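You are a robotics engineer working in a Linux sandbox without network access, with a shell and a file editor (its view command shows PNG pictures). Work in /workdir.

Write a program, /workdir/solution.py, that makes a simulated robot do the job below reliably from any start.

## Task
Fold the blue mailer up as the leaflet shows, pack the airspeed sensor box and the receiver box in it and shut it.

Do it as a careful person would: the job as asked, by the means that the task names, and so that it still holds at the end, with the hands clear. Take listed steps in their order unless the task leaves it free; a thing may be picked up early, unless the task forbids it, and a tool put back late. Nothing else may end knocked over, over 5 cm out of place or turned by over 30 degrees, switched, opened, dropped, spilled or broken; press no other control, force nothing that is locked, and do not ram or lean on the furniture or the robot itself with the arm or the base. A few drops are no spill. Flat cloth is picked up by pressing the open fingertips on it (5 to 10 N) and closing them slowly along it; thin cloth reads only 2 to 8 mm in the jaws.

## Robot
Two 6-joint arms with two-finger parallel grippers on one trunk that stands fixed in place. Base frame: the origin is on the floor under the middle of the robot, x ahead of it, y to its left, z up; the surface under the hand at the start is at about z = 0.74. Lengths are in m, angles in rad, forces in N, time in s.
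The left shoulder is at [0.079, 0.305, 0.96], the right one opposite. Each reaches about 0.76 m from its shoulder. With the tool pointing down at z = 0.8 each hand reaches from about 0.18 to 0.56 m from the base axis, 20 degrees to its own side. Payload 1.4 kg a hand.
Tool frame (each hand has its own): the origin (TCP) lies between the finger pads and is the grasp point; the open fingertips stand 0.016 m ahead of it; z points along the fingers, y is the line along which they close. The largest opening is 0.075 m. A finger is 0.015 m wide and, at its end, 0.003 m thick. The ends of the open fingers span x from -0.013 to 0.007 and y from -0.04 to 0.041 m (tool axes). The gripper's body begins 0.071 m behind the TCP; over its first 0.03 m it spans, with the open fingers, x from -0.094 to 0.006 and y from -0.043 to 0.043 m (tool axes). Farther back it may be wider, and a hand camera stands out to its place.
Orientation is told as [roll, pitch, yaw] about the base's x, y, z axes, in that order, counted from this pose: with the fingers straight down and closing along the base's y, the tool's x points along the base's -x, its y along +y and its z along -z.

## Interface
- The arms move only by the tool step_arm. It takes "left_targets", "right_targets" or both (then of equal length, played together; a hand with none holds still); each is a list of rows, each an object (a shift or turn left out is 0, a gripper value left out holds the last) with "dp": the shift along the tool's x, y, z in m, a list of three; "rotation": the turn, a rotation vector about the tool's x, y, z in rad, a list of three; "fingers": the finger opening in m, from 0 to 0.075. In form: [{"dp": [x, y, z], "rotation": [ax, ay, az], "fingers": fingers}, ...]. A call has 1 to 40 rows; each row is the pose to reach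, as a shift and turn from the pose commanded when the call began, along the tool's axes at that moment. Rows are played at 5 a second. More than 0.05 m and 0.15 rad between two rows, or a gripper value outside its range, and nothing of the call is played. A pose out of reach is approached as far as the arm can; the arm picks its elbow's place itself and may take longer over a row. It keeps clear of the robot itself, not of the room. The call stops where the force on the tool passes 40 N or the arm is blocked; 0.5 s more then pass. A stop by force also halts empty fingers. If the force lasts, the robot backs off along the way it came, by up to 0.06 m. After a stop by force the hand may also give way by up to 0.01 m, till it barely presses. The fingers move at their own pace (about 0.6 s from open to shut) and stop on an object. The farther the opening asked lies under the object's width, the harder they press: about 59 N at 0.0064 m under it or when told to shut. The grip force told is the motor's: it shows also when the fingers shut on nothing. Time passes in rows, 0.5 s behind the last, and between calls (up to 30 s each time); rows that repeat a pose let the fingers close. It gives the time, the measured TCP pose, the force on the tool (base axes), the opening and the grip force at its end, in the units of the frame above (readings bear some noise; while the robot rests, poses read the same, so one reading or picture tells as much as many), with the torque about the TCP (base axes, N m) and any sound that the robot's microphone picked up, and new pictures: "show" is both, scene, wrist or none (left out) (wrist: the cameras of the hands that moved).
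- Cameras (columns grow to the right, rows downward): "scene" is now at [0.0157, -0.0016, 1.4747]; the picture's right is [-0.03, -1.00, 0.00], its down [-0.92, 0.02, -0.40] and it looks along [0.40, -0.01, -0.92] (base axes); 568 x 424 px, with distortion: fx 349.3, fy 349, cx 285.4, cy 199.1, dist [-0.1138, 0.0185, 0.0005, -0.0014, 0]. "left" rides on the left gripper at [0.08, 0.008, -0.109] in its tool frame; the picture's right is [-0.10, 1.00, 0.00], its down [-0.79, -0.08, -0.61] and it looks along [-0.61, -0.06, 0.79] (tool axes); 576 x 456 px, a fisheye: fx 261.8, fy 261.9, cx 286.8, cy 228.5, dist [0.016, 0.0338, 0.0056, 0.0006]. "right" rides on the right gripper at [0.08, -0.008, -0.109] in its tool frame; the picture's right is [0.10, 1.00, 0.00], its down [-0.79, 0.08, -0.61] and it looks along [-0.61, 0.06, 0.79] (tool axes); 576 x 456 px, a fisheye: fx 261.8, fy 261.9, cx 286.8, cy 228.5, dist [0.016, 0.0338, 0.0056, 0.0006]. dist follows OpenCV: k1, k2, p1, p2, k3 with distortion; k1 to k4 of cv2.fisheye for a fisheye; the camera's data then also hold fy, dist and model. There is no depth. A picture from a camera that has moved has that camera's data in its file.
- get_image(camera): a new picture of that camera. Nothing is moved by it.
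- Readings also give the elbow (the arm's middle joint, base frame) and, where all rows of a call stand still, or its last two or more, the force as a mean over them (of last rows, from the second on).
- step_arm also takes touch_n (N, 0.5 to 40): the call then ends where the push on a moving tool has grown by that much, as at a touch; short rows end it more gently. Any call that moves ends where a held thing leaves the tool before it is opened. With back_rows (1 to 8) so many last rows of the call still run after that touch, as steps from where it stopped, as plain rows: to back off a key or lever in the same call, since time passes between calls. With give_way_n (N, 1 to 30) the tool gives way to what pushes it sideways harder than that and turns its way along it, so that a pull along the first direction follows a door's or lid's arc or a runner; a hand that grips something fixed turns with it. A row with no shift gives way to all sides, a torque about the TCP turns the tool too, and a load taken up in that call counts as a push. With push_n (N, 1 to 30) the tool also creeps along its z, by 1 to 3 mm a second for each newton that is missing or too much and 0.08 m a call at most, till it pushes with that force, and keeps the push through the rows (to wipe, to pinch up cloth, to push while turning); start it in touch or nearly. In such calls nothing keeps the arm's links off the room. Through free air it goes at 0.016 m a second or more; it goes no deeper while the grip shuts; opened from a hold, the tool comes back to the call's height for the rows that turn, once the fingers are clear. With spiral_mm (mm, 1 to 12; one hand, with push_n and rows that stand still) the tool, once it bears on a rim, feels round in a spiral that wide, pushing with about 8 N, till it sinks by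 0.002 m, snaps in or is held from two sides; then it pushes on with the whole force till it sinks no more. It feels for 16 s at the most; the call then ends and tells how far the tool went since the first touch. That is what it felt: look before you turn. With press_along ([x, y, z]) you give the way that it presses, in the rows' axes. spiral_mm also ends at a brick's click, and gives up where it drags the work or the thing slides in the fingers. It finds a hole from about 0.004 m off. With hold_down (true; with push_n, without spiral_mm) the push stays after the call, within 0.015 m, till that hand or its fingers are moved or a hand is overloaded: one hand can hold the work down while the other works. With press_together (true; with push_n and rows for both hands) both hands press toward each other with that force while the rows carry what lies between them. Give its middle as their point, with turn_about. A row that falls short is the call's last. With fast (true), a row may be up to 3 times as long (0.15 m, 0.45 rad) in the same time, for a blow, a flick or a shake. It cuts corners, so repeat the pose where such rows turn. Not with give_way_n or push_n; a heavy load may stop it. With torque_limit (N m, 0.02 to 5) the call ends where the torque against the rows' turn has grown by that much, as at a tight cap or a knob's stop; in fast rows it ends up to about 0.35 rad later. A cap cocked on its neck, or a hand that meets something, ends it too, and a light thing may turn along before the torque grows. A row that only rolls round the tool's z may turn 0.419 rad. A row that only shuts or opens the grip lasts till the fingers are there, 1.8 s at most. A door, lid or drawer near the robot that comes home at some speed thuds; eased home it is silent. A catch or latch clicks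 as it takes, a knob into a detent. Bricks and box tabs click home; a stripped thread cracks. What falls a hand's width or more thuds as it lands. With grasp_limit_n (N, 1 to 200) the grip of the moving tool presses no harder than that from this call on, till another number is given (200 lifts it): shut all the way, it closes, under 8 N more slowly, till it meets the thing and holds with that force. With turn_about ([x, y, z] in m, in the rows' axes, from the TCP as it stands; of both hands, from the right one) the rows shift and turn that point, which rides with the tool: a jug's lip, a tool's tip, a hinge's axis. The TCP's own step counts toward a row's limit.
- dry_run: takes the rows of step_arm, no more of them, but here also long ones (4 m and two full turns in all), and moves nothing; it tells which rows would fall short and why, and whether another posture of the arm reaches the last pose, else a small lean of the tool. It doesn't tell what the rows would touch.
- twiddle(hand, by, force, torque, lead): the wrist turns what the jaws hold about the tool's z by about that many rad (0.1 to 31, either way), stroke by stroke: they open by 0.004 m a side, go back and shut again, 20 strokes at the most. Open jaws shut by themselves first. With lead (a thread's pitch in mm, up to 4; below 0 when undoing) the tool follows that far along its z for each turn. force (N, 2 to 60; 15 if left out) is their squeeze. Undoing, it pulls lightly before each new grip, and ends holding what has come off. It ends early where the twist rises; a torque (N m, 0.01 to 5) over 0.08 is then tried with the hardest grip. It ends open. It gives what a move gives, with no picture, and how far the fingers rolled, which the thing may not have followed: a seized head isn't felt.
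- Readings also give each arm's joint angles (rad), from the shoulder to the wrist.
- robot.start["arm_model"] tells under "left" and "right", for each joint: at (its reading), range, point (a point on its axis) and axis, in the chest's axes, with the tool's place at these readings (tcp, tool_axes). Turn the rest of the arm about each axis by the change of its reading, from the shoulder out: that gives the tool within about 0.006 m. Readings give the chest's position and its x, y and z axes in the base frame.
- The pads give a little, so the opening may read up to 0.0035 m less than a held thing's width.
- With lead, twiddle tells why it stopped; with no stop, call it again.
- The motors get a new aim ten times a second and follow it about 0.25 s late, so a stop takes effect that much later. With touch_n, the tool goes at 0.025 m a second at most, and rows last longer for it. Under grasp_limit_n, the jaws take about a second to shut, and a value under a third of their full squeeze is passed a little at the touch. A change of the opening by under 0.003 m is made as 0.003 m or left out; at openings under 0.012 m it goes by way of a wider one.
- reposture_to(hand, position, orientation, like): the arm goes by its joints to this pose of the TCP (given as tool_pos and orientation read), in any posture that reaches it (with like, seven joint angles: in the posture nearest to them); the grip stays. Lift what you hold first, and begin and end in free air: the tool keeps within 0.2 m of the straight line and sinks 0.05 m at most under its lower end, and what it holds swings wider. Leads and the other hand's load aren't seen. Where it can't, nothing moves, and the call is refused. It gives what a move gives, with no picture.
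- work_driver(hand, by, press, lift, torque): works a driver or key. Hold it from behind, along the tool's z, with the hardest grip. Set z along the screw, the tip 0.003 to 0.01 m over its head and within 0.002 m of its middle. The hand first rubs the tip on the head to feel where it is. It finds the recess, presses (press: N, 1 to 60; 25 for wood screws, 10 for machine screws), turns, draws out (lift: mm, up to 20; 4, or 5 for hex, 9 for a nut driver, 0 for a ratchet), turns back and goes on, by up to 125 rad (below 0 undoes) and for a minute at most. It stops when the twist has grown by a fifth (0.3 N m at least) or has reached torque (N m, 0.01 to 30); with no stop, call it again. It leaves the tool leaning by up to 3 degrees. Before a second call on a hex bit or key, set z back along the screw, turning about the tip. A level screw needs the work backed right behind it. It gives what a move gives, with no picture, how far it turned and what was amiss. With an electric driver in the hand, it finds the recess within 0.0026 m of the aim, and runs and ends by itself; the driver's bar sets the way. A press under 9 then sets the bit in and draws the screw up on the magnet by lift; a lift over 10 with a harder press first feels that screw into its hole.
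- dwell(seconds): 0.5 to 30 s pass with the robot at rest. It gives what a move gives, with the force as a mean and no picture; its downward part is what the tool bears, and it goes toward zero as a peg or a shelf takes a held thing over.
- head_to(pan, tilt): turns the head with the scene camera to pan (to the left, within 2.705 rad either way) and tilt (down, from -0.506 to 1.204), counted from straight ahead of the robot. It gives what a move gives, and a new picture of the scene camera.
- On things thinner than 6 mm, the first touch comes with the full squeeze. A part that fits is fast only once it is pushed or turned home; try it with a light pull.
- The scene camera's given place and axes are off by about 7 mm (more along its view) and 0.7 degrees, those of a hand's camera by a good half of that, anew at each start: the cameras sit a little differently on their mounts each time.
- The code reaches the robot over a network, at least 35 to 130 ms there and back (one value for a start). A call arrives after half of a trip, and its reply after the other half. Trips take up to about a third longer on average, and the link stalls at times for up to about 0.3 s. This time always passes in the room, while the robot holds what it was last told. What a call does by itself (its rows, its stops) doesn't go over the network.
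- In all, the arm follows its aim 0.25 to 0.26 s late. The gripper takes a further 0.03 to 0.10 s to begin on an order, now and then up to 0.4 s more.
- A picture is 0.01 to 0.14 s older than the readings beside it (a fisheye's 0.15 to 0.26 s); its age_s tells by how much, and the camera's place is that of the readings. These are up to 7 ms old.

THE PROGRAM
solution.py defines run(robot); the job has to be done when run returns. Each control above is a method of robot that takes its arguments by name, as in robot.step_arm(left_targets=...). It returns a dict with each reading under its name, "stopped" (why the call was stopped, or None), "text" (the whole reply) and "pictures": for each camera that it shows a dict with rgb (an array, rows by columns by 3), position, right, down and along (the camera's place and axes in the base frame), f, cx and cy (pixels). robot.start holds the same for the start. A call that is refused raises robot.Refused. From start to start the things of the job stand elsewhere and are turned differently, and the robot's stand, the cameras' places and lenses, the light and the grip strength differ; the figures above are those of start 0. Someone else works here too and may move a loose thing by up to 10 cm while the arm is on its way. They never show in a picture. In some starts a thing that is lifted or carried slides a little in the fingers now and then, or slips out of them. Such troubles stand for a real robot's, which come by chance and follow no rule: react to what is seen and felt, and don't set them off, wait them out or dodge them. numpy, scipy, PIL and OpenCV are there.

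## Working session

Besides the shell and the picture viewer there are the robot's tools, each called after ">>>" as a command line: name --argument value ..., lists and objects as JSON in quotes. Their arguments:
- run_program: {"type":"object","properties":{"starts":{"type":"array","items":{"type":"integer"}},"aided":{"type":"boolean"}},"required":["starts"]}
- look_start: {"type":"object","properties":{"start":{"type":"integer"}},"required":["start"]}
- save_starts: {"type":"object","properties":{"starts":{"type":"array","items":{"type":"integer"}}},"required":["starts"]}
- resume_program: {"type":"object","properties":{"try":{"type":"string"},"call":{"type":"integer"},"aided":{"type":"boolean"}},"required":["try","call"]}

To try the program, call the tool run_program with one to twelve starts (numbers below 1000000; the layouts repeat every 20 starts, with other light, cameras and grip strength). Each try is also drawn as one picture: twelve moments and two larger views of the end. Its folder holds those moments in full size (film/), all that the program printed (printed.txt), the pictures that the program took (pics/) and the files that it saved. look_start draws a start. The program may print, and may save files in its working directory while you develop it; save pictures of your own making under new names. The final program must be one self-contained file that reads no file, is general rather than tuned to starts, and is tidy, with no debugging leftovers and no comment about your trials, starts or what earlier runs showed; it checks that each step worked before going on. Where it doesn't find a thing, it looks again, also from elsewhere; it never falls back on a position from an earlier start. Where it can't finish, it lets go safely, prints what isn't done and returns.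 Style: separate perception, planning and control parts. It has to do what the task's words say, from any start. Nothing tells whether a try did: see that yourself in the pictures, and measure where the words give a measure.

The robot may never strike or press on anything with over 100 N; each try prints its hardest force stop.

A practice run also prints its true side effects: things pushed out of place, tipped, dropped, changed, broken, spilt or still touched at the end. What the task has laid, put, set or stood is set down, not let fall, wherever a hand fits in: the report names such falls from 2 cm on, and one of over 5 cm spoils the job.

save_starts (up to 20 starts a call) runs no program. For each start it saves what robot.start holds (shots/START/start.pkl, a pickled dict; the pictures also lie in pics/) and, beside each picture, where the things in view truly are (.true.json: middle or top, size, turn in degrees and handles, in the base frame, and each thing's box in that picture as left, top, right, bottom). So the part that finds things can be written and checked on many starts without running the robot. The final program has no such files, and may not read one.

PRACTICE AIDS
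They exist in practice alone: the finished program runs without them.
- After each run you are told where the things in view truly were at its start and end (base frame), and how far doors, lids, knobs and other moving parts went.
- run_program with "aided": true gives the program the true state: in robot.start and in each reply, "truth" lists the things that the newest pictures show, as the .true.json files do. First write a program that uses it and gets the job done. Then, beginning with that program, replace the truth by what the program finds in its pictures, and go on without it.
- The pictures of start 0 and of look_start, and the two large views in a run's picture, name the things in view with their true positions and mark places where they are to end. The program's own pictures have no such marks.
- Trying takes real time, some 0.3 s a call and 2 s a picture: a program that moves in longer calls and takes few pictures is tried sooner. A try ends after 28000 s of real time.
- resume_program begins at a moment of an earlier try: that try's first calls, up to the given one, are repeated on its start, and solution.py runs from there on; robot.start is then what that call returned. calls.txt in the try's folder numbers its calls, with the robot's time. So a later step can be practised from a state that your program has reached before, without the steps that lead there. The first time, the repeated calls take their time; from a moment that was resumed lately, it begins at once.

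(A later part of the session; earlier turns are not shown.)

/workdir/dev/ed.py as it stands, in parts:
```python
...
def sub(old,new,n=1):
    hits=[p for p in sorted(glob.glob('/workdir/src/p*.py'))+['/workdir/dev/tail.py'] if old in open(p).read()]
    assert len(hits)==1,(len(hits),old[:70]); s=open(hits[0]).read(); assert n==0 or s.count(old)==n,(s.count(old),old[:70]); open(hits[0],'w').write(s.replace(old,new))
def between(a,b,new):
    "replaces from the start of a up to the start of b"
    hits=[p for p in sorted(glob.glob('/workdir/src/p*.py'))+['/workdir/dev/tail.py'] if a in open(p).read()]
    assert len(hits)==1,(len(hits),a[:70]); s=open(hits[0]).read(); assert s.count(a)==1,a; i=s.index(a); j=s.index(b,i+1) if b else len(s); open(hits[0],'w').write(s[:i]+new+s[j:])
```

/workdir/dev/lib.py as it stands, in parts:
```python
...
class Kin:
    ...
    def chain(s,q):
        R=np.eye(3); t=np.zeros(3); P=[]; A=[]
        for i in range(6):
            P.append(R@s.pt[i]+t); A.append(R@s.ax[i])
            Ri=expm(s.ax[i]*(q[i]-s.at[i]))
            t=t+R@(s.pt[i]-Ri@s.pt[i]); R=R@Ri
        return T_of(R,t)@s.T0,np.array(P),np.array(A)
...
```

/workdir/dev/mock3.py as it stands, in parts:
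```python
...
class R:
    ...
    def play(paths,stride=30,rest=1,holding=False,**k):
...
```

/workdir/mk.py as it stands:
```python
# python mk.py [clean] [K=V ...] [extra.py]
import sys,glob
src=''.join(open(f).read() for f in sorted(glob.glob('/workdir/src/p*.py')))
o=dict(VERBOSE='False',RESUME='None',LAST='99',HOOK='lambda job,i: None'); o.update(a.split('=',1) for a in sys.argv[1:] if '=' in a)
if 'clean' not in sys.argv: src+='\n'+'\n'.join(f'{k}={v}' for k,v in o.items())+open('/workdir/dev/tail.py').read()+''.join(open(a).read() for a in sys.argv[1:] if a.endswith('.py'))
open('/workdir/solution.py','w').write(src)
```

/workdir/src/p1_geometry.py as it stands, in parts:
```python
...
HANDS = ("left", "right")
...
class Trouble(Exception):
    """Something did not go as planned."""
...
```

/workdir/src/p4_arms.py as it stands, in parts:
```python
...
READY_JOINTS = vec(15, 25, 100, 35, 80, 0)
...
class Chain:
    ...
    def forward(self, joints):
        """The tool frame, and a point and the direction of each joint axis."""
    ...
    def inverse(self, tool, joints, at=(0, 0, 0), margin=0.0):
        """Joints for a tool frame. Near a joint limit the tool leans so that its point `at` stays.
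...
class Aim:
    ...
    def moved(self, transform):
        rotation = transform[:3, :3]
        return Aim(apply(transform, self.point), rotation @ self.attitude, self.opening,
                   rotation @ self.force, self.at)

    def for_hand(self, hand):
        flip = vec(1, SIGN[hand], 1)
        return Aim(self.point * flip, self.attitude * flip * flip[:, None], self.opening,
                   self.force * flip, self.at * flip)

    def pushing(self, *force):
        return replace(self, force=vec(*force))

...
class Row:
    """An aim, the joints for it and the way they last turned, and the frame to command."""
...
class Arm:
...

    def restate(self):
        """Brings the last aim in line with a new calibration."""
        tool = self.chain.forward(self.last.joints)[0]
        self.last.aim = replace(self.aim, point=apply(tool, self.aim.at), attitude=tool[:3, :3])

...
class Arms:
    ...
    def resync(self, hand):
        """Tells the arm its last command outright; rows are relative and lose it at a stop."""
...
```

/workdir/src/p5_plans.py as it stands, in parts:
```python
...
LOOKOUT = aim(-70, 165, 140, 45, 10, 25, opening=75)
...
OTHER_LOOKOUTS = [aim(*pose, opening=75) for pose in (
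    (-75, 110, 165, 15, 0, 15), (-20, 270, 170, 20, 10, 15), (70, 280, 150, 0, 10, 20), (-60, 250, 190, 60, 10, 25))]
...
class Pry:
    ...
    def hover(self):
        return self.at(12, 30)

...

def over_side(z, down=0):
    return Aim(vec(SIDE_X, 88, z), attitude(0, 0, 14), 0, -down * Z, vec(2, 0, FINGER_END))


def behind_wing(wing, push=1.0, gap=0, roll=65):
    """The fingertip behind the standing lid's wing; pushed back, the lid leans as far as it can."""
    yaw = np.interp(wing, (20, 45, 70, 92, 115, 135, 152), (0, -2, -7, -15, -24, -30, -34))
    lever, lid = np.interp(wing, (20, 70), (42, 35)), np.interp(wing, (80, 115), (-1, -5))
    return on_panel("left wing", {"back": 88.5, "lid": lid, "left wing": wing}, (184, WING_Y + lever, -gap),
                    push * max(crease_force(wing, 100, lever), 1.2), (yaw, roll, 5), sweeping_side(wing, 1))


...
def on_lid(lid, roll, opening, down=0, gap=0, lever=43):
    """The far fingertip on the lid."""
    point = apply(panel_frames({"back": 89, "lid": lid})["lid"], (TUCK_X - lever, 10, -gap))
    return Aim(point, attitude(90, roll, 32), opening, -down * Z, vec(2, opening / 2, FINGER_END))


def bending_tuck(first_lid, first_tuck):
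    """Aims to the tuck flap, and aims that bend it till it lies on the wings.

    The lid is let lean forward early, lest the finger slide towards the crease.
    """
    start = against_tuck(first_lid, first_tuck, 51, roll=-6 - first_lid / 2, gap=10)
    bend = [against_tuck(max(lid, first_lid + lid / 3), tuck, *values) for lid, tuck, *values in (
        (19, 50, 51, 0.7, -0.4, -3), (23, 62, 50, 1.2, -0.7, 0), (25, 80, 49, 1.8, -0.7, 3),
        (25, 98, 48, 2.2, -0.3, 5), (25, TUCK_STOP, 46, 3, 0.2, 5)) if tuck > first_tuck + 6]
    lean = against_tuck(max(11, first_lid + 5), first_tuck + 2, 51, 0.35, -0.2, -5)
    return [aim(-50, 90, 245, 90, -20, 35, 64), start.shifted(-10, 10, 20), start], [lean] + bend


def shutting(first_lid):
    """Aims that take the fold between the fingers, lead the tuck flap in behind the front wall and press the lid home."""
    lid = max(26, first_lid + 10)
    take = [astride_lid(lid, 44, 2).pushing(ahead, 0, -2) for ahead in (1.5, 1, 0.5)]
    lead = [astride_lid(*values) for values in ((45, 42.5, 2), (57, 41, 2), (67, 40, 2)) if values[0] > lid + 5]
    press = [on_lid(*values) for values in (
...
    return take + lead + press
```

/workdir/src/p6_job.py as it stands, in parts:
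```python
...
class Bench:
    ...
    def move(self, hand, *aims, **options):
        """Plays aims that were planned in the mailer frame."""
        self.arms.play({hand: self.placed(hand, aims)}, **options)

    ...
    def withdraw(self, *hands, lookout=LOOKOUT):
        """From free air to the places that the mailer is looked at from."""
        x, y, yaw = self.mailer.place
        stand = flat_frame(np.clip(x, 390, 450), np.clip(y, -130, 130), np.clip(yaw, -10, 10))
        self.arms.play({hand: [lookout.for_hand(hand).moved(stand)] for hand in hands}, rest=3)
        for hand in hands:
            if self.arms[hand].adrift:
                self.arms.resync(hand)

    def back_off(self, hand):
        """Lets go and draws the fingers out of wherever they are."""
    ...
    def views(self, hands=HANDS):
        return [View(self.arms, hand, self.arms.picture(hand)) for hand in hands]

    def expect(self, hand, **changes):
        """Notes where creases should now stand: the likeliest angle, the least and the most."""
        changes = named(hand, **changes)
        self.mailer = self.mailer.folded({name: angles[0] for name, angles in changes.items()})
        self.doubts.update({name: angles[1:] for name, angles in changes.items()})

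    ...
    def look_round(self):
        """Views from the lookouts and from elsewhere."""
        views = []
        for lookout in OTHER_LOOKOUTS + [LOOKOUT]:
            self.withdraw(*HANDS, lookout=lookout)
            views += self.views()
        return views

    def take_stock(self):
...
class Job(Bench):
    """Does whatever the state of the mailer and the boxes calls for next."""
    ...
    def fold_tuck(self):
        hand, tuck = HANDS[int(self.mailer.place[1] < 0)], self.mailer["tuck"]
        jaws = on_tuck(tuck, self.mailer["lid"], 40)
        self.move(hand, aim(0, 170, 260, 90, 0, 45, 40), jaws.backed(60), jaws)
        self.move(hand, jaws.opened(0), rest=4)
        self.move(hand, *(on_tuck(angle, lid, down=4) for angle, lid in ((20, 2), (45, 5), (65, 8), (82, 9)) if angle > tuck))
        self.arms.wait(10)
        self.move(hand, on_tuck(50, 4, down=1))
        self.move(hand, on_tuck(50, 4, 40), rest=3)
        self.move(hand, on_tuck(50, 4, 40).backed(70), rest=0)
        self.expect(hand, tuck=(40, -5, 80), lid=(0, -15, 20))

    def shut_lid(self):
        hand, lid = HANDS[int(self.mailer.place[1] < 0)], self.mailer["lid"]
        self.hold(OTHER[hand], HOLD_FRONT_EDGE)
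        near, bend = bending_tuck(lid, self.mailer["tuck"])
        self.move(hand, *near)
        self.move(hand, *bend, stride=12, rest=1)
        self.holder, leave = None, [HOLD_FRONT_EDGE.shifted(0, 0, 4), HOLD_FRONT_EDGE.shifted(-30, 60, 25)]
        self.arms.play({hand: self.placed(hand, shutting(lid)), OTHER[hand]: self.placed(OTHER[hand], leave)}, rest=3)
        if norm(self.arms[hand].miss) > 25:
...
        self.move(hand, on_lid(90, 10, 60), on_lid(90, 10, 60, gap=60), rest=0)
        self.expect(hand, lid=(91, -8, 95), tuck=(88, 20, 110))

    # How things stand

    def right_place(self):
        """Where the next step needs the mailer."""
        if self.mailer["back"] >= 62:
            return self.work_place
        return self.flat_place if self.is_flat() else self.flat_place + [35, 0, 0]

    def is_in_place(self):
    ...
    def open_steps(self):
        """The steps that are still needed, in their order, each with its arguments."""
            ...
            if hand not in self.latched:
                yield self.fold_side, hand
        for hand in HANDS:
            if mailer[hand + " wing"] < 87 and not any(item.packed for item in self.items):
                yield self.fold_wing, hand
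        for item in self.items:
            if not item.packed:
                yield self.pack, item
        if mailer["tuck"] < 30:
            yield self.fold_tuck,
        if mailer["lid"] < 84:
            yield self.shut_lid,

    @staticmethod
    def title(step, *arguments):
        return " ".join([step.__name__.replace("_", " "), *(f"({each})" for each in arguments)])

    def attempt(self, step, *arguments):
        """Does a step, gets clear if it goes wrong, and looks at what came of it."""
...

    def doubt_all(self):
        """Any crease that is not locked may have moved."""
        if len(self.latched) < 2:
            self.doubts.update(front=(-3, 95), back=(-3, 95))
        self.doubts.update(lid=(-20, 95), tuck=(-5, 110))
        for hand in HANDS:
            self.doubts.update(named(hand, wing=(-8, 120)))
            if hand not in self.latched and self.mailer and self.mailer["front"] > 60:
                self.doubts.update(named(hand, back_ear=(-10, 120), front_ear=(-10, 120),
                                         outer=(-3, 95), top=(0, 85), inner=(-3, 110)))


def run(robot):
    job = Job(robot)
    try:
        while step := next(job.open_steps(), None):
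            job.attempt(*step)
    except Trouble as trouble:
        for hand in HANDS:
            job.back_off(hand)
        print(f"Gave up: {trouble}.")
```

```bash
cd /workdir && sed -n 332,360p src/p6_job.py; cat dev/ed.py; cat src/p3_vision.py
```

```text
            raise Trouble("the wing is not in the jaws")
        self.grip = GRIP_X + self.arms["left"].miss @ self.mailer.pose[:3, 0] + 3

    def raise_back_wall(self):
        """Lifts the back wall by the wing, and slides the mailer by it to where it is folded."""
        back = self.mailer["back"]
        self.hold("right", HOLD_FLAT_FLOOR)
        self.take_wing()
        self.expect("left", back=(60, 0, 85), lid=(12, -5, 30), wing=(15, -5, 40))
        path = [angles for angles in ((10, 36), (22, 30), (34, 25), (47, 21), (60, 17)) if angles[0] > back] + [(72, 15)]
        self.move("left", *(carrying_wing(self.grip, *angles) for angles in path), holding=True)
        self.move("left", carrying_wing(self.grip, 72, 15, 0), holding=True)
        self.let_go(80)
        goal = carrying_wing(self.grip, 72, 15, 0).shifted(16, 0, -4).pushing(1, 0, 0)
        self.arms.play({"left": [self.arms["left"].aim.pushing(0, 0, -1), goal.moved(flat_frame(*self.work_place + [8, 0, -4]))]},
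                       stride=15, rest=2, holding=True)
        self.mailer = Mailer(self.work_place + [12, 0, 0], self.mailer.angles)

    def tilt_floor(self):
        """Bends the front wall's crease by raising the floor while that wall is held on the table."""
        grip = self.grip
        self.hold("right", HOLD_FRONT_WALL)
        self.move("left", *(tilting(grip, *angles) for angles in (
            (0, 68, 15), (15, 62, 14), (30, 55, 12), (45, 45, 11), (60, 35, 10), (78, 22, 8))), holding=True)
        self.move("left", *(tilting(grip, *angles) for angles in ((60, 35, 10), (45, 45, 11), (34, 50, 12))), holding=True)
        self.let_go(70)
        self.move("left", tilting(grip, 17, 58, 14), tilting(grip, 0, 64, 15).shifted(4, 0, -3), holding=True)
        self.expect("left", front=(34, 0, 50), back=(58, 45, 80), lid=(6, -5, 20))

import glob
def sub(old,new,n=1):
    hits=[p for p in sorted(glob.glob('/workdir/src/p*.py'))+['/workdir/dev/tail.py'] if old in open(p).read()]
    assert len(hits)==1,(len(hits),old[:70]); s=open(hits[0]).read(); assert n==0 or s.count(old)==n,(s.count(old),old[:70]); open(hits[0],'w').write(s.replace(old,new))
def between(a,b,new):
    "replaces from the start of a up to the start of b"
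    hits=[p for p in sorted(glob.glob('/workdir/src/p*.py'))+['/workdir/dev/tail.py'] if a in open(p).read()]
    assert len(hits)==1,(len(hits),a[:70]); s=open(hits[0]).read(); assert s.count(a)==1,a; i=s.index(a); j=s.index(b,i+1) if b else len(s); open(hits[0],'w').write(s[:i]+new+s[j:])
# ----------------------------------------------------------------------------------------
# Perception
# ----------------------------------------------------------------------------------------

JOINT_PLAY = vec(0.1, 0.12, 0.15, 0.3, 0.3, 0.3)      # scatter of the true joints from view to view
ERROR_SPREAD = vec(0.7, 0.7, 0.7, 3.5, 3.5, 3.5, 3, 3, 3, 0.4, 0.4, 0.4)
MOUNT_SPREAD = vec(3, 3, 3, 0.4, 0.4, 0.4)
TIP_MARK = vec(5.5, 1.5, 12.5)                         # the corner of a fingertip that the camera sees


class View:
    """One picture of a hand camera, with the arms as they stood."""

    def __init__(self, arms, hand, picture):
        self.arm, self.picture = arms[hand], picture
        self.joints, self.opening, self.play = self.arm.joints, self.arm.opening, np.zeros(6)
        axes = nearest_turn(np.transpose([picture["right"], picture["down"], picture["along"]]))
        self.on_tool = inv(self.arm.reading) @ frame(axes, 1000 * np.array(picture["position"]) - TABLE_HEIGHT * Z)
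        self.stance = [(arm, arm.joints, arm.opening) for arm in arms.arm.values()]
        red, green, blue = np.moveaxis(cv2.GaussianBlur(picture["rgb"].astype(np.float32), (0, 0), 0.7), 2, 0)
        self.contrast = blue - red
        self.blueness = (blue - red) / (blue + red + 10)
        self.yellowness = (green - blue) / (green + blue + 10)
        self.redness = (red - green) / (red + green + 10)
        self.brightness = (red + green + blue) / 3
        self.locate()
        self.mask_robot()

    def locate(self):
        """Places the camera by the arm's calibration."""
        arm = self.arm
        tool, points, axes = arm.chain.forward(self.joints + self.play)
        tips = TIP_MARK * [1, 0, 1]
        self.camera = tool @ hinge_frame(tips, arm.errors[9:], 1) @ self.on_tool @ frame(turn(arm.mount[3:]), arm.mount[:3])
        self.camera[2, 3] += arm.sag
        self.eye = self.camera[:3, 3]
        self.joint_twists = np.array([twist(point, axis) for point, axis in zip(points, axes)])
        zeroed, points, axes = arm.chain.forward(ZEROED_JOINTS)
        drifts = [slide(np.radians(np.cross(axis, zeroed[:3, 3] - point))) for point, axis in zip(points, axes)]
        self.error_twists = np.vstack([self.joint_twists - drifts, [slide(axis) for axis in (X, Y, Z)],
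                                       [twist(apply(tool, tips), axis) for axis in tool[:3, :3].T]])

    def project(self, points):
        x, y, z = np.moveaxis((points - self.eye) @ self.camera[:3, :3], -1, 0)
        radius = np.hypot(x, y) + 1e-9
        angle = np.minimum(np.arctan2(radius, z), 1.7)
        lens = self.picture
        scale = angle * np.polyval([*lens["dist"][3::-1], 1], angle ** 2) / radius
        return np.stack([lens["f"] * x * scale + lens["cx"], lens["fy"] * y * scale + lens["cy"]], -1)

    def mask_robot(self):
        """Marks the pixels that show neither the robot nor the lens's dark rim."""
        usable = np.zeros(self.brightness.shape, np.uint8)
        cv2.circle(usable, (int(self.picture["cx"]), int(self.picture["cy"])), 295, 1, -1)
        for arm, joints, opening in self.stance:
            tool = arm.chain.forward(joints)[0]
            if tool[2, 3] > 100 and norm(tool[:3, 3] - self.eye) > 400:    # behind all that is looked at
                continue
            parts = hand_parts(opening) + ([] if arm is self.arm else [block(55, 105, -25, 25, -145, -95)])
            for part in parts:
                cloud = np.vstack([part] + [(part + np.roll(part, k, 0)) / 2 for k in range(1, 5)])
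                cloud = apply(tool, cloud)
                cloud = cloud[(cloud - self.eye) @ self.camera[:3, 2] > 0]
                if len(cloud) > 2:
                    cv2.fillConvexPoly(usable, cv2.convexHull(np.int32(self.project(cloud))), 0)
        self.usable = cv2.erode(usable, np.ones((7, 7), np.uint8), borderValue=0).astype(np.float32)
        self.evidence = {}

    def share(self, colour):
        """For each pixel, from 0 to 1, whether it has that colour."""
        def ramp(values, low, high):
            return np.clip((values - low) / (high - low), 0, 1)

        if colour == "blue":
            return ramp(self.blueness, 0.1, 0.2)
        yellow = ramp(self.yellowness - 2.2 * self.redness, 0.0, 0.06) * ramp(self.yellowness, 0.14, 0.2)
        if colour == "yellow":
            return yellow
        if colour == "brown":
            return ramp(-self.blueness, 0.14, 0.22) * (1 - yellow)
        table = np.median(np.r_[self.blueness[self.blueness < -0.2], -0.3])
        return ramp(-np.abs(self.blueness - table - 0.28), -0.085, -0.055) * ramp(self.brightness, 35, 60)

    def agreement(self, colour, polygons):
        """Pixels of that colour under the polygons, less the others there."""
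        if colour not in self.evidence:
            self.evidence[colour] = cv2.resize((2 * self.share(colour) - 1) * self.usable, None, fx=0.5, fy=0.5,
                                               interpolation=cv2.INTER_AREA)
        cover = np.zeros(self.evidence[colour].shape, np.uint8)
        for polygon in polygons:
            cv2.fillPoly(cover, [np.int32(8 * polygon - 4)], 1, shift=4)
        return float((cover * self.evidence[colour]).sum())

    def sample(self, image, pixels):
        return map_coordinates(image, [pixels[..., 1], pixels[..., 0]], order=1)

    def expected_edges(self, mailer):
        """The points of the panels' edges that should show, their ways across and along the edge, their
        panels, and whether more blue lies beyond them, so that only the shade changes."""
        middle, outward, normal = mailer.edges()
        inside = self.sample(self.usable, self.project(middle)) > 0.99
        middle, outward, normal, owners, cut = (each[inside] for each in (middle, outward, normal, BLANK.owners, BLANK.cut))
        distance = norm(self.eye - middle, axis=1)
        sight, pixel = (self.eye - middle) / distance[:, None], distance / self.picture["f"]
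        facing = (normal * sight).sum(1)
        face = normal * np.sign(facing)[:, None]
        along = np.cross(face, outward)
        across = np.cross(along, sight)
        across /= norm(across, axis=1, keepdims=True) + 1e-9
        points = middle + CARD / 2 * np.where(cut[:, None], face, across)
        frames = np.array(list(mailer.frames.values()))
        before, _ = BLANK.first_met(frames, self.eye, points - 2 * pixel[:, None] * across)
        beyond, neighbour = BLANK.first_met(frames, self.eye, points + 3 * pixel[:, None] * across)
        free = (before > 1 - (3 + 3 / np.abs(facing).clip(0.2)) / distance) & (np.abs(facing) > 0.12)
        free &= beyond > 1 - np.where(cut, 4, 12) / distance
        shaded = np.isfinite(beyond) & ~(cut & (CARD * (outward * sight).sum(1) > 0.8 * pixel))
        stands_out = (np.abs((frames[neighbour, :3, 2] * normal).sum(1)) < 0.87) & (beyond > 1 + 2 / distance)
        keep = free & (~shaded | stands_out)
        points = np.where((shaded & ~cut)[:, None], middle, points)
        return [each[keep] for each in (points, across, along, owners, shaded)]

    def find_edges(self, mailer, reach):
        """For each expected edge point: how many pixels beyond it the nearest real edge lies (NaN for none),
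        how it moves with a twist of its panel, that panel, and whether it is a mere change of shade."""
        points, across, along, owners, shaded = self.expected_edges(mailer)
        pixels = self.project(points)
        slope = np.stack([self.project(points + 0.1 * axis) - pixels for axis in (X, Y, Z)], -1) / 0.1
        tangent = np.einsum("nij,nj->ni", slope, along)
        tangent /= norm(tangent, axis=1, keepdims=True) + 1e-9
        normal = tangent[:, ::-1] * [1, -1]
        normal *= np.sign(np.einsum("ni,nij,nj->n", normal, slope, across))[:, None]
        steps = np.arange(-reach - 3.0, reach + 3.5)
        lines = pixels[:, None] + steps[:, None] * normal[:, None]
        contrast = np.mean([self.sample(self.contrast, lines + way * tangent[:, None]) for way in (-1.5, 0, 1.5)], 0)
        blue, usable = self.sample(self.blueness, lines), self.sample(self.usable, lines)
        fall = contrast[:, :-2] - contrast[:, 2:]
        fall = np.where(shaded[:, None], np.abs(fall), fall)
        before, here, after = fall[:, 1:-3], fall[:, 2:-2], fall[:, 3:-1]
        inner, outer = blue[:, 1:-5], np.minimum(blue[:, 4:-2], blue[:, 5:-1])
        stronger = np.maximum(contrast[:, 1:-5], contrast[:, 5:-1])
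        clear = np.where(shaded[:, None], here > 0.13 * stronger + 1.5, outer < 0.55 * inner)
        found = (here >= before) & (here > after) & (inner > 0.15) & clear & (usable[:, 6:] > 0.99)
        where = np.where(found, steps[3:-3] + 0.5 * (after - before) / np.maximum(2 * here - before - after, 1e-6), np.inf)
        offsets = where[np.arange(len(where)), np.abs(where).argmin(1)] if len(where) else np.zeros(0)
        gradient = np.einsum("ni,nij->nj", normal, slope)
        return np.where(np.isfinite(offsets), offsets, np.nan), np.hstack([np.cross(points, gradient), gradient]), owners, shaded


def climb(score, values, steps, rounds=4):
    """Pattern search for the highest score, halving the steps from round to round."""
    values, best = np.array(values, float), score(values)
    for scale in 0.5 ** np.arange(rounds):
        for _ in range(12):
            before = best
            for step in np.diag(steps) * scale:
                for trial in (values + step, values - step):
                    if (result := score(trial)) > best:
                        values, best = trial, result
                        break
            if best == before:
                break
    return values, best


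def largest_patch(mask):
    count, labels, stats, _ = cv2.connectedComponentsWithStats(mask.astype(np.uint8))
    if count < 2:
        raise Trouble("nothing is to be seen where it is looked for")
    return labels == 1 + stats[1:, cv2.CC_STAT_AREA].argmax()


def mailer_agreement(views, mailer):
    faces = mailer.faces()
    points, splits = np.vstack(faces), np.cumsum([len(face) for face in faces])[:-1]
    return sum(view.agreement("blue", np.split(view.project(points), splits)) for view in views)


def fit_edges(views, mailer, spreads, reaches, calibrate=False, lift=0.01):
    """Fits the mailer's place, the creases named in `spreads` and, if asked, the arms' calibration.

    Returns the mailer and the share of its expected edges that was seen.
    """
    creases, first = list(spreads), mailer
    arms = list(dict.fromkeys(view.arm for view in views)) if calibrate else []
    spread = np.concatenate([[50, 50, 20, 1.5 * lift, lift, lift], list(spreads.values())] + [ERROR_SPREAD for _ in arms]
                            + [JOINT_PLAY for _ in views])
    arm_start = 6 + len(creases)
    view_start = arm_start + 12 * len(arms)
    values = np.concatenate([np.zeros(arm_start)] + [arm.errors for arm in arms]
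                            + [view.play for view in views])
    for reach in reaches:
        frames = mailer.frames
        middle, axes = mailer.pose[:3, 3], mailer.pose[:3, :3].T
        place_twists = np.array([slide(X), slide(Y), twist(middle, Z), slide(Z), twist(middle, axes[0]), twist(middle, axes[1])])
        rows, offsets, trust = [], [], []
        for number, view in enumerate(views):
            found, wrench, owners, shaded = view.find_edges(mailer, reach)
            jacobian = np.zeros((len(found), len(values)))
            jacobian[:, :6] = wrench @ place_twists.T
            for column, name in enumerate(creases, 6):
                hinge = twist(apply(frames[name], PANELS[name].pivot), frames[name][:3, :3] @ PANELS[name].axis)
                jacobian[:, column] = wrench @ hinge * np.isin(owners, [PANEL_NUMBER[n] for n in carried_by(name)])
            if calibrate:
                column = arm_start + 12 * arms.index(view.arm)
                jacobian[:, column:column + 12] = -wrench @ view.error_twists.T
            jacobian[:, view_start + 6 * number:][:, :6] = -wrench @ view.joint_twists.T
            rows.append(jacobian)
            offsets.append(found)
            trust.append(np.where(shaded, 0.3, 1))
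        offsets = np.concatenate(offsets)
        seen = ~np.isnan(offsets)
        jacobian, offsets, trust = np.vstack(rows)[seen], offsets[seen], np.concatenate(trust)[seen]
        scale, step = max(reach / 4, 0.7), np.zeros(len(values))
        for _ in range(5):
            weight = trust / (1 + ((offsets - jacobian @ step) / scale) ** 2) / (3 * scale) ** 2
            information = (jacobian.T * weight) @ jacobian + np.diag(spread ** -2.0)
            step = np.linalg.solve(information, (jacobian.T * weight) @ offsets - values / spread ** 2)
        values += step
        mailer = Mailer(first.place + values[:3], {**first.angles, **{
            name: first[name] + change for name, change in zip(creases, values[6:])}}, first.lift + values[3:6])
        for arm, part in zip(arms, values[arm_start:view_start].reshape(-1, 12)):
            arm.calibrate(part)
        for view, play in zip(views, values[view_start:].reshape(-1, 6)):
            view.play = play.copy()
            view.locate()
    return mailer, (np.abs(offsets - jacobian @ step) < 1.5).sum() / max(len(seen), 1)


def fit_mount(views):
    """Finds how one camera sits on its hand, from its open fingertips before changing backgrounds."""
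    view, arm = views[0], views[0].arm
    image = np.median([each.brightness + np.abs(each.contrast) for each in views], 0)
    marks = apply(arm.chain.forward(view.joints)[0],
                  [(TIP_MARK + view.opening / 2 * Y) * [1, sign, 1] for sign in (1, -1)])
    seen = []
    for corner in np.int32(view.project(marks)) - 30:
        patch = cv2.resize(image[corner[1]:, corner[0]:][:60, :60], None, fx=4, fy=4)
        dark = patch < (np.percentile(patch, 3) + np.median(patch[:160])) / 2
        seen.append(corner + (np.argwhere(largest_patch(dark))[:480, ::-1].mean(0) - 1.5) / 4)

    def misfit(mount):
        arm.mount = mount
        view.locate()
        return np.r_[(view.project(marks) - seen).ravel() / 0.4, mount / MOUNT_SPREAD]

    result = least_squares(misfit, np.zeros(6))
    arm.mount = result.x if result.cost < 20 else np.zeros(6)
    for each in views:
        each.locate()
    return result.cost < 20


class TableMap:
    """A grid over the table in reach, onto which views are laid."""
    STEP = 4.0
    CORNER = vec(100, -480)

    def __init__(self):
        self.cells = np.dstack(np.meshgrid(np.arange(100, 760, self.STEP), np.arange(-480, 480, self.STEP), indexing="ij"))

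    def votes(self, views, colours, height, mailer=None):
        """For each cell, the share of the views that show one of the colours at that height over it.

        A view has no vote where the robot or the mailer is in the way.
        """
        points = np.dstack([self.cells, np.full(self.cells.shape[:2], height)])
        total, count = 0, 0.02
        for view in views:
            pixels = view.project(points)
            weight = view.sample(view.usable, pixels) * ((view.eye[2] - height) / norm(view.eye - points, axis=2)) ** 2
            if mailer:
                along, _ = BLANK.first_met(np.array(list(mailer.frames.values())), view.eye, points.reshape(-1, 3))
                weight *= along.reshape(weight.shape) > 1
            total += weight * view.sample(np.minimum(sum(view.share(colour) for colour in colours), 1), pixels)
            count += weight
        return total / count

    def around(self, place, radius):
        return norm(self.cells - place[:2], axis=2) < radius

    def cover(self, outlines, margin=0):
        """The cells under the convex hulls of some point sets, and up to a margin around them."""
        mask = np.zeros(self.cells.shape[:2], np.uint8)
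        for outline in outlines:
            corners = (np.asarray(outline)[:, :2] - self.CORNER) / self.STEP
            cv2.fillConvexPoly(mask, cv2.convexHull(np.int32(16 * corners[:, ::-1])), 1, shift=4)
        return self.STEP * cv2.distanceTransform(1 - mask, cv2.DIST_L2, 5) <= margin


TABLE = TableMap()


def find_blank(views):
    """Finds the flat blank and, from its edges in all the views, calibrates both arms."""
    middle = TABLE.cells[largest_patch(TABLE.votes(views, ["blue"], CARD) > 0.6)].mean(0)
    guesses = [vec(*(middle - 55 * np.array(cos_sin(yaw))), yaw) for yaw in range(-180, 180, 15)]
    guess = max(guesses, key=lambda place: mailer_agreement(views[:6], Mailer(place)))
    place, _ = climb(lambda place: mailer_agreement(views, Mailer(place)), guess, [16, 16, 6], rounds=2)
    mailer, _ = fit_edges(views, Mailer(place), {}, (40, 30, 20, 14, 10, 6), calibrate=True)
    for view in views:
        view.mask_robot()
    return fit_edges(views, mailer, {}, (8, 5, 3, 3), calibrate=True)


def likeness(views, mailer):
    """How well the views bear the mailer out, by its edges and its colour."""
    edges = 0
    for view in views:
        offsets, _, _, shaded = view.find_edges(mailer, 3)
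        edges += (np.nan_to_num(1 - (offsets / 4) ** 2) - np.where(shaded, 0.3, 0.45)).sum()
    return edges + mailer_agreement(views, mailer) / 25


def follow_mailer(views, mailer, ranges, lift):
    """Finds the mailer again near its last place, with the named creases anywhere in their ranges."""
    spreads = {name: min((high - low) / 3, 15) for name, (low, high) in ranges.items()}
    for _ in range(3):
        angles = mailer.angles
        place, _ = climb(lambda place: mailer_agreement(views, Mailer(place, angles)), mailer.place, [24, 24, 8])
        fits = [fit_edges(views, Mailer(start, angles), spreads, (10, 6, 4), lift=lift)[0] for start in (mailer.place, place)]
        mailer = fitted = max(fits, key=lambda each: likeness(views, each))
        for name in sorted(ranges, key=PANEL_NUMBER.get):
            others = [mailer.folded({name: angle}) for angle in np.arange(*ranges[name], 4.0) if abs(angle - mailer[name]) > 5]
            mailer = max([mailer] + others, key=lambda each: likeness(views, each) + 3 * len(views) * (each is mailer))
        if mailer is fitted:
            break
    return fit_edges(views, mailer, spreads, (4, 3), lift=lift)


def search_mailer(views, mailer, ranges, lift):
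    """The same for a mailer that may be far from its last place."""
    shapes = [mailer] + [mailer.folded({name: angle}) for name in ("back", "lid") if name in ranges
                         for angle in np.linspace(*ranges[name], 4)]
    guesses = [Mailer(mailer.place + (x, y, yaw), shape.angles) for shape in shapes
               for x in range(-120, 121, 40) for y in range(-120, 121, 40) for yaw in (-45, -20, 0, 20, 45)]
    guesses.sort(key=lambda guess: -mailer_agreement(views, guess))
    return max((follow_mailer(views, guess, ranges, lift) for guess in guesses[:3]), key=lambda fit: likeness(views, fit[0]))


def has_left(views, item):
    """Whether bare table shows where a box was."""
    grid = np.dstack(np.meshgrid(*[np.linspace(-0.4, 0.4, 9) * size for size in item.size[:2]], item.size[2])).reshape(-1, 3)
    points, box, table = apply(flat_frame(*item.place), grid), 0, 0
    for view in views:
        pixels = view.project(points)
        box += view.sample(view.share(item.colour) * view.usable, pixels).sum()
        table += view.sample(view.share("brown") * view.usable, pixels).sum()
    return table > 10 + 0.15 * box


def find_item(views, item, area=True, mailer=None):
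    """The place of a box on the table whose middle is in an area."""
    votes = TABLE.votes(views, [item.colour], item.size[2], mailer).astype(np.float32)
    grid = np.dstack(np.meshgrid(*[TABLE.STEP * np.arange(-16, 17)] * 2, indexing="ij"))
    matches = []
    for yaw in range(0, 180, 10):
        local = grid @ turn(yaw * Z)[:2, :2]
        beyond = np.dstack([local, -local]) - np.tile(item.size[:2], 2) / 2
        outside = beyond.max(2)
        bands = [(beyond.argmax(2) == side) & (outside > 6) & (outside < 20) for side in range(4)]
        top, *sides = (cv2.filter2D(votes, -1, np.float32(area / area.sum())) for area in [outside < 0] + bands)
        match = (top - (np.mean(sides, 0) + np.max(sides, 0)) / 2) * area
        matches.append((match.max(), *TABLE.cells.reshape(-1, 2)[match.argmax()], yaw))
    quality, *guess = max(matches)
    if quality < 0.5:
        raise Trouble(f"the {item.name} is not to be seen")

    def agreement(place):
        corners = item.corners(place)
        return sum(view.agreement(item.colour, [cv2.convexHull(np.float32(view.project(corners)))]) for view in views)

    return climb(agreement, guess, [4, 4, 6])[0]


def find_packed(views, item, mailer):
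    """The place of what shows of a box in the mailer, or None."""
    inside = TABLE.cover([apply(mailer.pose, block(5 - WALL_X, WALL_X - 5, 12 - SIDE_Y, SIDE_Y - 12, 0, 0))])
    seen = inside & (TABLE.votes(views, [item.colour], CARD + item.size[2], mailer) > 0.5)
    if mailer["front"] < 60 or seen.sum() * TABLE.STEP ** 2 < 0.35 * item.size[0] * item.size[1]:
        return None
    return np.r_[TABLE.cells[seen].mean(0), mailer.place[2]]


def find_clear_table(views, mailer, items):
    """The cells of the table that bear nothing, or just the mailer or a box."""
    bare = TABLE.votes(views, ["brown", "blue"], 0) > 0.5
    bare |= TABLE.cover(mailer.faces(), 6) | TABLE.cover([item.corners(item.place) for item in items], 22)
    return largest_patch(cv2.morphologyEx(bare.astype(np.uint8), cv2.MORPH_OPEN, np.ones((9, 9), np.uint8)))
```

```bash
cd /workdir && cat > tmp/e1.py <<'EOF'
import sys; sys.path.insert(0,'/workdir/dev')
from ed import *
sub("((45, 42.5, 2), (57, 41, 2), (67, 40, 2))","((45, 42.5, 2), (57, 41, 2), (69, 39.5, 2))")
sub("(69, -25, 46, 2), (72, -10, 52, 2), (79, 5, 56, 2), (88, 10, 60, 3), (90, 10, 60, 6))]","(71, -25, 46, 2), (74, -10, 52, 2), (80, 5, 56, 2))]")
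sub("    return take + lead + press\n","    return take + lead + press + PRESS_LID\n")
sub("def bending_tuck(","PRESS_LID = [on_lid(88, 10, 60, 3), on_lid(90, 10, 60, 6)]\n\n\ndef bending_tuck(")
between("def over_side(","def behind_wing(","")
between("        if norm(self.arms[hand].miss) > 25:","    # How things stand",'''        self.leave_lid(hand)

    def press_lid(self):
        hand = self.lid_hand()
        self.hover(hand, on_lid(self.mailer["lid"], 10, 60, gap=70))
        self.move(hand, on_lid(self.mailer["lid"], 10, 60, gap=8))
        self.move(hand, *PRESS_LID, PRESS_LID[-1].pushing(0, 0, -10), stride=8, rest=3)
        self.leave_lid(hand)

    def leave_lid(self, hand):
        if norm(self.arms[hand].miss) > 25:
            raise Trouble("the lid does not go down")
        self.move(hand, on_lid(90, 10, 60), on_lid(90, 10, 60, gap=60), rest=0)
        self.expect(hand, lid=(91, -8, 95), tuck=(88, 20, 110))

    def lid_hand(self):
        return HANDS[int(self.mailer.place[1] < 0)]

''')
sub('hand, lid = HANDS[int(self.mailer.place[1] < 0)], self.mailer["lid"]','hand, lid = self.lid_hand(), self.mailer["lid"]')
sub('hand, tuck = HANDS[int(self.mailer.place[1] < 0)], self.mailer["tuck"]','hand, tuck = self.lid_hand(), self.mailer["tuck"]')
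sub('''        if mailer["tuck"] < 30:
            yield self.fold_tuck,
        if mailer["lid"] < 84:
            yield self.shut_lid,
''','''        if mailer["tuck"] < 30 and mailer["lid"] < 62:
            yield self.fold_tuck,
        if mailer["lid"] < 84:
            yield self.shut_lid if mailer["lid"] < 62 else self.press_lid,
''')
sub('''        self.arms.play({hand: [lookout.for_hand(hand).moved(stand)] for hand in hands}, rest=3)
        for hand in hands:
            if self.arms[hand].adrift:
                self.arms.resync(hand)
''','''        goals = {hand: lookout.for_hand(hand).moved(stand) for hand in hands}
        try:
            self.arms.play({hand: [goal] for hand, goal in goals.items()}, rest=3)
        except Trouble:
            if lookout is not LOOKOUT:
                raise
            for hand, goal in goals.items():
                self.arms[hand].skip_to(goal)
        for hand in hands:
            if self.arms[hand].adrift:
                self.arms.resync(hand)
''')
sub('''    def restate(self):''','''    def skip_to(self, goal):
        """Takes an aim for the last one, for the robot to find its own way there."""
        joints = self.chain.inverse(goal.tool, READY_JOINTS, goal.at, margin=6)[0]
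        self.last, self.adrift = Row(goal, joints, np.zeros(6), self.read_chain.forward(joints)[0]), True

    def restate(self):''')
sub('''        for lookout in OTHER_LOOKOUTS + [LOOKOUT]:
            self.withdraw(*HANDS, lookout=lookout)
            views += self.views()
        return views
''','''        for lookout in OTHER_LOOKOUTS:
            with suppress(Trouble):
                self.withdraw(*HANDS, lookout=lookout)
                views += self.views()
        self.withdraw(*HANDS)
        return views + self.views()
''')
between("def run(robot):\n    job = Job(robot)","",'''def run(robot):
    job = Job(robot)
    try:
        while step := next(job.open_steps(), None):
            job.attempt(*step)
    except Exception as trouble:
        job.give_up(trouble)
''')
sub('''    def doubt_all(self):''','''    def give_up(self, reason):
        for hand in HANDS:
            self.back_off(hand)
        print(f"Gave up: {reason}. Not done:", ", ".join(self.title(*step) for step in self.open_steps()))

    def doubt_all(self):''')
EOF
python tmp/e1.py && python mk.py && python -c "import solution"
```

```text
(no output)
```

>>> run_program --starts '[19,20,21,22,23,24,25,26]' --aided true

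```text
start 19: the program ran to its end; ended at 770 s after 338 calls; force stops 0; side effects: none; picture: runs/105_start19/film.png
truly, at the start (base frame, m): blue mailer middle [0.287, 0.049, 0.741], turned -99.0 degrees; airspeed sensor box middle [0.513, 0.283, 0.749], turned 126.0 degrees; blue mailer inside top [0.291, 0.048, 0.743], turned -99.0 degrees; receiver box middle [0.457, -0.19, 0.749], turned 178.0 degrees; carbon tube middle [0.367, 0.562, 0.759], turned 0.0 degrees; spruce stringer middle [0.367, 0.522, 0.758], turned 0.0 degrees; leading edge strip middle [0.367, 0.475, 0.765], turned 0.0 degrees; clamp bar middle [0.337, -0.515, 0.746], turned -90.0 degrees; battery pack middle [0.357, -0.365, 0.75], turned -86.0 degrees; strip holder middle [0.367, 0.48, 0.75], turned -90.0 degrees; trailing edge strip middle [0.367, 0.412, 0.76], turned 0.0 degrees; autopilot middle [0.462, -0.365, 0.748], turned -180.0 degrees; peg strip middle [0.337, -0.665, 0.749], turned -90.0 degrees; satellite antenna middle [0.552, -0.365, 0.773], turned -90.0 degrees; antenna holder middle [0.552, -0.365, 0.75], turned -90.0 degrees; blue mailer right inner wall middle [0.256, -0.143, 0.741], turned to 0.0 degrees (shut 90.0, open 0.0)
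truly, at the end (base frame, m): blue mailer middle [0.418, 0.019, 0.741], turned -87.0 degrees; airspeed sensor box middle [0.513, 0.283, 0.749], turned 126.0 degrees; blue mailer inside top [0.422, 0.019, 0.743], turned -87.0 degrees; receiver box middle [0.532, -0.188, 0.749], turned -179.0 degrees; blue mailer left inner wall middle [0.413, 0.125, 0.815], turned to 40.5 degrees (shut 90.0, open 0.0); blue mailer left wall top middle [0.412, 0.151, 0.794], turned to 53.2 degrees (shut 90.0, open 0.0); blue mailer left front ear middle [0.379, 0.108, 0.774], turned to 88.0 degrees (shut 90.0, open 0.0); blue mailer right front ear middle [0.387, -0.07, 0.774], turned to 97.4 degrees (shut 90.0, open 0.0); blue mailer left outer wall middle [0.413, 0.132, 0.766], turned to 50.5 degrees (shut 90.0, open 0.0); blue mailer left lid wing middle [0.483, 0.127, 0.859], turned to 0.7 degrees (shut 90.0, open 0.0); blue mailer right lid wing middle [0.493, -0.083, 0.859], turned to 0.1 degrees (shut 90.0, open 0.0); blue mailer right wall top middle [0.426, -0.141, 0.742], turned to -0.1 degrees (shut 90.0, open 0.0); blue mailer right inner wall middle [0.427, -0.175, 0.742], turned to 0.1 degrees (shut 90.0, open 0.0); blue mailer right outer wall middle [0.424, -0.106, 0.742], turned to 0.0 degrees (shut 90.0, open 0.0); blue mailer left back ear middle [0.449, 0.111, 0.774], turned to 87.9 degrees (shut 90.0, open 0.0); blue mailer right back ear middle [0.457, -0.068, 0.774], turned to 93.8 degrees (shut 90.0, open 0.0)
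truly, parts that move: blue mailer right inner wall turns from 90 (shut) to 0 (open) degrees: 0 at the start, 0 to 4.9 on the way, 0.1 at the end; blue mailer left outer wall turns from 90 (shut) to 0 (open) degrees: -0 at the start, -0 to 91.1 on the way, 50.5 at the end; blue mailer left wall top turns from 90 (shut) to 0 (open) degrees: 0 at the start, 0 to 91 on the way, 53.2 at the end; blue mailer left inner wall turns from 90 (shut) to 0 (open) degrees: 0 at the start, 0 to 71.8 on the way, 40.5 at the end; blue mailer left back ear turns from 90 (shut) to 0 (open) degrees: 0 at the start, -13.9 to 155 on the way, 87.9 at the end; blue mailer right wall top turns from 90 (shut) to 0 (open) degrees: 0 at the start, -0.1 to 2.9 on the way, -0.1 at the end; blue mailer right back ear turns from 90 (shut) to 0 (open) degrees: 0 at the start, -13.9 to 156.7 on the way, 93.8 at the end; blue mailer left front ear turns from 90 (shut) to 0 (open) degrees: -0 at the start, -12.1 to 164.2 on the way, 88 at the end
survey @0 (286 49 -9) 
drag_mailer @36 (269 24 -0) 
drag_mailer @42 (269 19 6) 
set_aside yellow @48 (268 20 6) 
pry_wing @61 (269 19 6) lW=11
fold_back_wall @74 (419 20 2) lW=1 B=83 L=1 F=34
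fold_front_wall @122 (420 19 2) B=83 F=84
fold_ears right @150 (419 20 2) B=75 F=76 rBE=94 rFE=98
fold_ears left @176 (420 19 2) B=75 F=76 lBE=93 lFE=99
straighten_walls left @202 (420 20 2) B=82 F=85
  !! 241 ['right hand out of reach, approached as far as the arm can: row 4 (row 4: the arm would meet the other arm; sho']
fold side (left): a row fell short
fold_side left @220 (419 19 2) lW=1 B=84 L=-2 F=85 rBE=94 rFE=98 lBE=88 lFE=89 lI=37 lP=52 T=0 lO=50 rW=0 rO=0 rP=-0 rI=0
  !! 268 ['right hand out of reach, approached as far as the arm can: row 4 (row 4: the arm would meet the other arm; sho']
fold side (left): a row fell short
  !! 269 ['left hand out of reach, approached as far as the arm can: row 1 (row 1: the arm would meet the other arm; shor']
fold_side left @255 (418 19 2) lW=1 B=84 L=-2 F=83 rBE=94 rFE=98 lBE=88 lFE=89 lI=39 lP=53 T=1 lO=50 rW=0 rO=0 rP=-0 rI=0
  !! 296 ['right hand out of reach, approached as far as the arm can: row 4 (row 4: the arm would meet the other arm; sho']
fold side (left): a row fell short
fold_side left @283 (417 19 3) lW=1 B=84 L=-2 F=85 rBE=94 rFE=97 lBE=88 lFE=88 lI=40 lP=53 T=0 lO=50 rW=0 rO=0 rP=-0 rI=0
  !! 323 ['right hand out of reach, approached as far as the arm can: row 4 (row 4: the arm would meet the other arm; sho']
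fold side (left): a row fell short
  !! 324 ['left hand out of reach, approached as far as the arm can: row 2 (row 2: the arm would meet the other arm; shor']
fold_side left @310 (417 19 3) lW=1 B=84 L=-2 F=84 rBE=94 rFE=97 lBE=88 lFE=88 lI=40 lP=53 T=1 lO=50 rW=0 rO=0 rP=-0 rI=0
fold_side left @338 
FAILED 338 Trouble('fold side (left) does not succeed')

start 20: the program ran to its end; ended at 826 s after 365 calls; force stops 0; side effects: none; picture: runs/105_start20/film.png
truly, at the start (base frame, m): blue mailer middle [0.316, -0.169, 0.741], turned -75.0 degrees; airspeed sensor box middle [0.492, 0.107, 0.749], turned -1.0 degrees; blue mailer inside top [0.319, -0.168, 0.743], turned -75.0 degrees; receiver box middle [0.515, -0.366, 0.749], turned -86.0 degrees; spruce stringer middle [0.367, 0.372, 0.758], turned 0.0 degrees; carbon tube middle [0.367, 0.412, 0.759], turned 0.0 degrees; leading edge strip middle [0.367, 0.325, 0.765], turned 0.0 degrees; strip holder middle [0.367, 0.33, 0.75], turned -90.0 degrees; trailing edge strip middle [0.367, 0.262, 0.76], turned 0.0 degrees; blue mailer right front ear middle [0.262, -0.303, 0.741], turned to -0.0 degrees (shut 90.0, open 0.0); blue mailer right outer wall middle [0.349, -0.289, 0.741], turned to -0.0 degrees (shut 90.0, open 0.0); blue mailer right wall top middle [0.358, -0.323, 0.741], turned to 0.0 degrees (shut 90.0, open 0.0); blue mailer front wall middle [0.231, -0.192, 0.741], turned to 0.0 degrees (shut 90.0, open 0.0); blue mailer right inner wall middle [0.367, -0.356, 0.741], turned to 0.0 degrees (shut 90.0, open 0.0); blue mailer right back ear middle [0.429, -0.257, 0.741], turned to 0.0 degrees (shut 90.0, open 0.0); blue mailer back wall middle [0.401, -0.146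, 0.741], turned to -0.0 degrees (shut 90.0, open 0.0)
truly, at the end (base frame, m): blue mailer middle [0.407, -0.093, 0.741], turned -89.0 degrees; airspeed sensor box middle [0.54, 0.12, 0.749], turned -1.0 degrees; blue mailer inside top [0.411, -0.092, 0.743], turned -89.0 degrees; receiver box middle [0.515, -0.366, 0.749], turned -86.0 degrees; blue mailer left inner wall middle [0.404, 0.013, 0.815], turned to 41.3 degrees (shut 90.0, open 0.0); blue mailer left wall top middle [0.404, 0.04, 0.794], turned to 52.5 degrees (shut 90.0, open 0.0); blue mailer left front ear middle [0.37, -0.003, 0.774], turned to 88.7 degrees (shut 90.0, open 0.0); blue mailer right front ear middle [0.374, -0.18, 0.774], turned to 97.3 degrees (shut 90.0, open 0.0); blue mailer left outer wall middle [0.404, 0.021, 0.766], turned to 51.0 degrees (shut 90.0, open 0.0); blue mailer right lid wing middle [0.48, -0.196, 0.859], turned to 0.1 degrees (shut 90.0, open 0.0); blue mailer left lid wing middle [0.474, 0.014, 0.859], turned to 2.0 degrees (shut 90.0, open 0.0); blue mailer right wall top middle [0.411, -0.252, 0.742], turned to -0.1 degrees (shut 90.0, open 0.0); blue mailer right inner wall middle [0.412, -0.287, 0.742], turned to 0.1 degrees (shut 90.0, open 0.0); blue mailer right outer wall middle [0.41, -0.217, 0.742], turned to 0.1 degrees (shut 90.0, open 0.0); blue mailer right back ear middle [0.444, -0.18, 0.774], turned to 93.9 degrees (shut 90.0, open 0.0); blue mailer left back ear middle [0.44, -0.001, 0.774], turned to 88.7 degrees (shut 90.0, open 0.0)
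truly, parts that move: blue mailer right front ear turns from 90 (shut) to 0 (open) degrees: -0 at the start, -10.9 to 162.4 on the way, 97.3 at the end; blue mailer right outer wall turns from 90 (shut) to 0 (open) degrees: -0 at the start, -5.5 to 1.6 on the way, 0.1 at the end; blue mailer right wall top turns from 90 (shut) to 0 (open) degrees: 0 at the start, -0.2 to 2 on the way, -0.1 at the end; blue mailer front wall turns from 90 (shut) to 0 (open) degrees: 0 at the start, 0 to 140.2 on the way, 83.8 at the end; blue mailer right inner wall turns from 90 (shut) to 0 (open) degrees: 0 at the start, 0 to 2.9 on the way, 0.1 at the end; blue mailer right back ear turns from 90 (shut) to 0 (open) degrees: 0 at the start, -14 to 156.9 on the way, 93.9 at the end; blue mailer back wall turns from 90 (shut) to 0 (open) degrees: -0 at the start, -0 to 84.1 on the way, 83.8 at the end; blue mailer left outer wall turns from 90 (shut) to 0 (open) degrees: -0 at the start, -0 to 91 on the way, 51 at the end
survey @0 (314 -167 15) 
drag_mailer @36 (278 -109 13) 
drag_mailer @42 (270 -88 8) 
set_aside white @48 (270 -88 8) 
pry_wing @61 (270 -88 8) lW=9
fold_back_wall @74 (407 -86 1) lW=2 B=84 L=1 F=33
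fold_front_wall @122 (408 -86 1) B=82 F=59
fold_front_wall @150 (409 -87 1) B=83 F=84
fold_ears right @177 (408 -87 1) B=75 F=77 rBE=94 rFE=98
fold_ears left @203 (409 -88 1) B=75 F=76 lBE=93 lFE=96
straighten_walls left @229 (409 -87 1) B=84 F=84
  !! 268 ['right hand out of reach, approached as far as the arm can: row 3 (row 3: the arm would meet the other arm; sho']
fold side (left): a row fell short
fold_side left @247 (408 -93 1) lW=2 B=84 L=-2 F=84 rBE=94 rFE=97 lBE=88 lFE=88 lI=36 lP=51 T=1 lO=51 rW=0 rO=0 rP=-0 rI=0
  !! 295 ['right hand out of reach, approached as far as the arm can: row 3 (row 3: the arm would meet the other arm; sho']
fold side (left): a row fell short
  !! 296 ['left hand out of reach, approached as far as the arm can: row 1 (row 1: the arm would meet the other arm; shor']
  !! 297 ['left hand out of reach, approached as far as the arm can: row 1 (row 1: the arm would meet the other arm; shor']
  !! 298 ['left hand out of reach, approached as far as the arm can: row 1 (row 1: the arm would meet the other arm; shor']
fold_side left @282 (408 -93 1) lW=2 B=84 L=-2 F=84 rBE=94 rFE=97 lBE=89 lFE=89 lI=39 lP=52 T=1 lO=51 rW=0 rO=0 rP=-0 rI=0
  !! 323 ['right hand out of reach, approached as far as the arm can: row 3 (row 3: the arm would meet the other arm; sho']
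fold side (left): a row fell short
fold_side left @310 (408 -93 1) lW=2 B=84 L=-2 F=84 rBE=94 rFE=97 lBE=88 lFE=88 lI=41 lP=52 T=1 lO=51 rW=0 rO=0 rP=-0 rI=0
  !! 350 ['right hand out of reach, approached as far as the arm can: row 3 (row 3: the arm would meet the other arm; sho']
fold side (left): a row fell short
  !! 351 ['left hand out of reach, approached as far as the arm can: row 1 (row 1: the arm would meet the other arm; shor']
  !! 352 ['left hand out of reach, approached as far as the arm can: row 1 (row 1: the arm would meet the other arm; shor']
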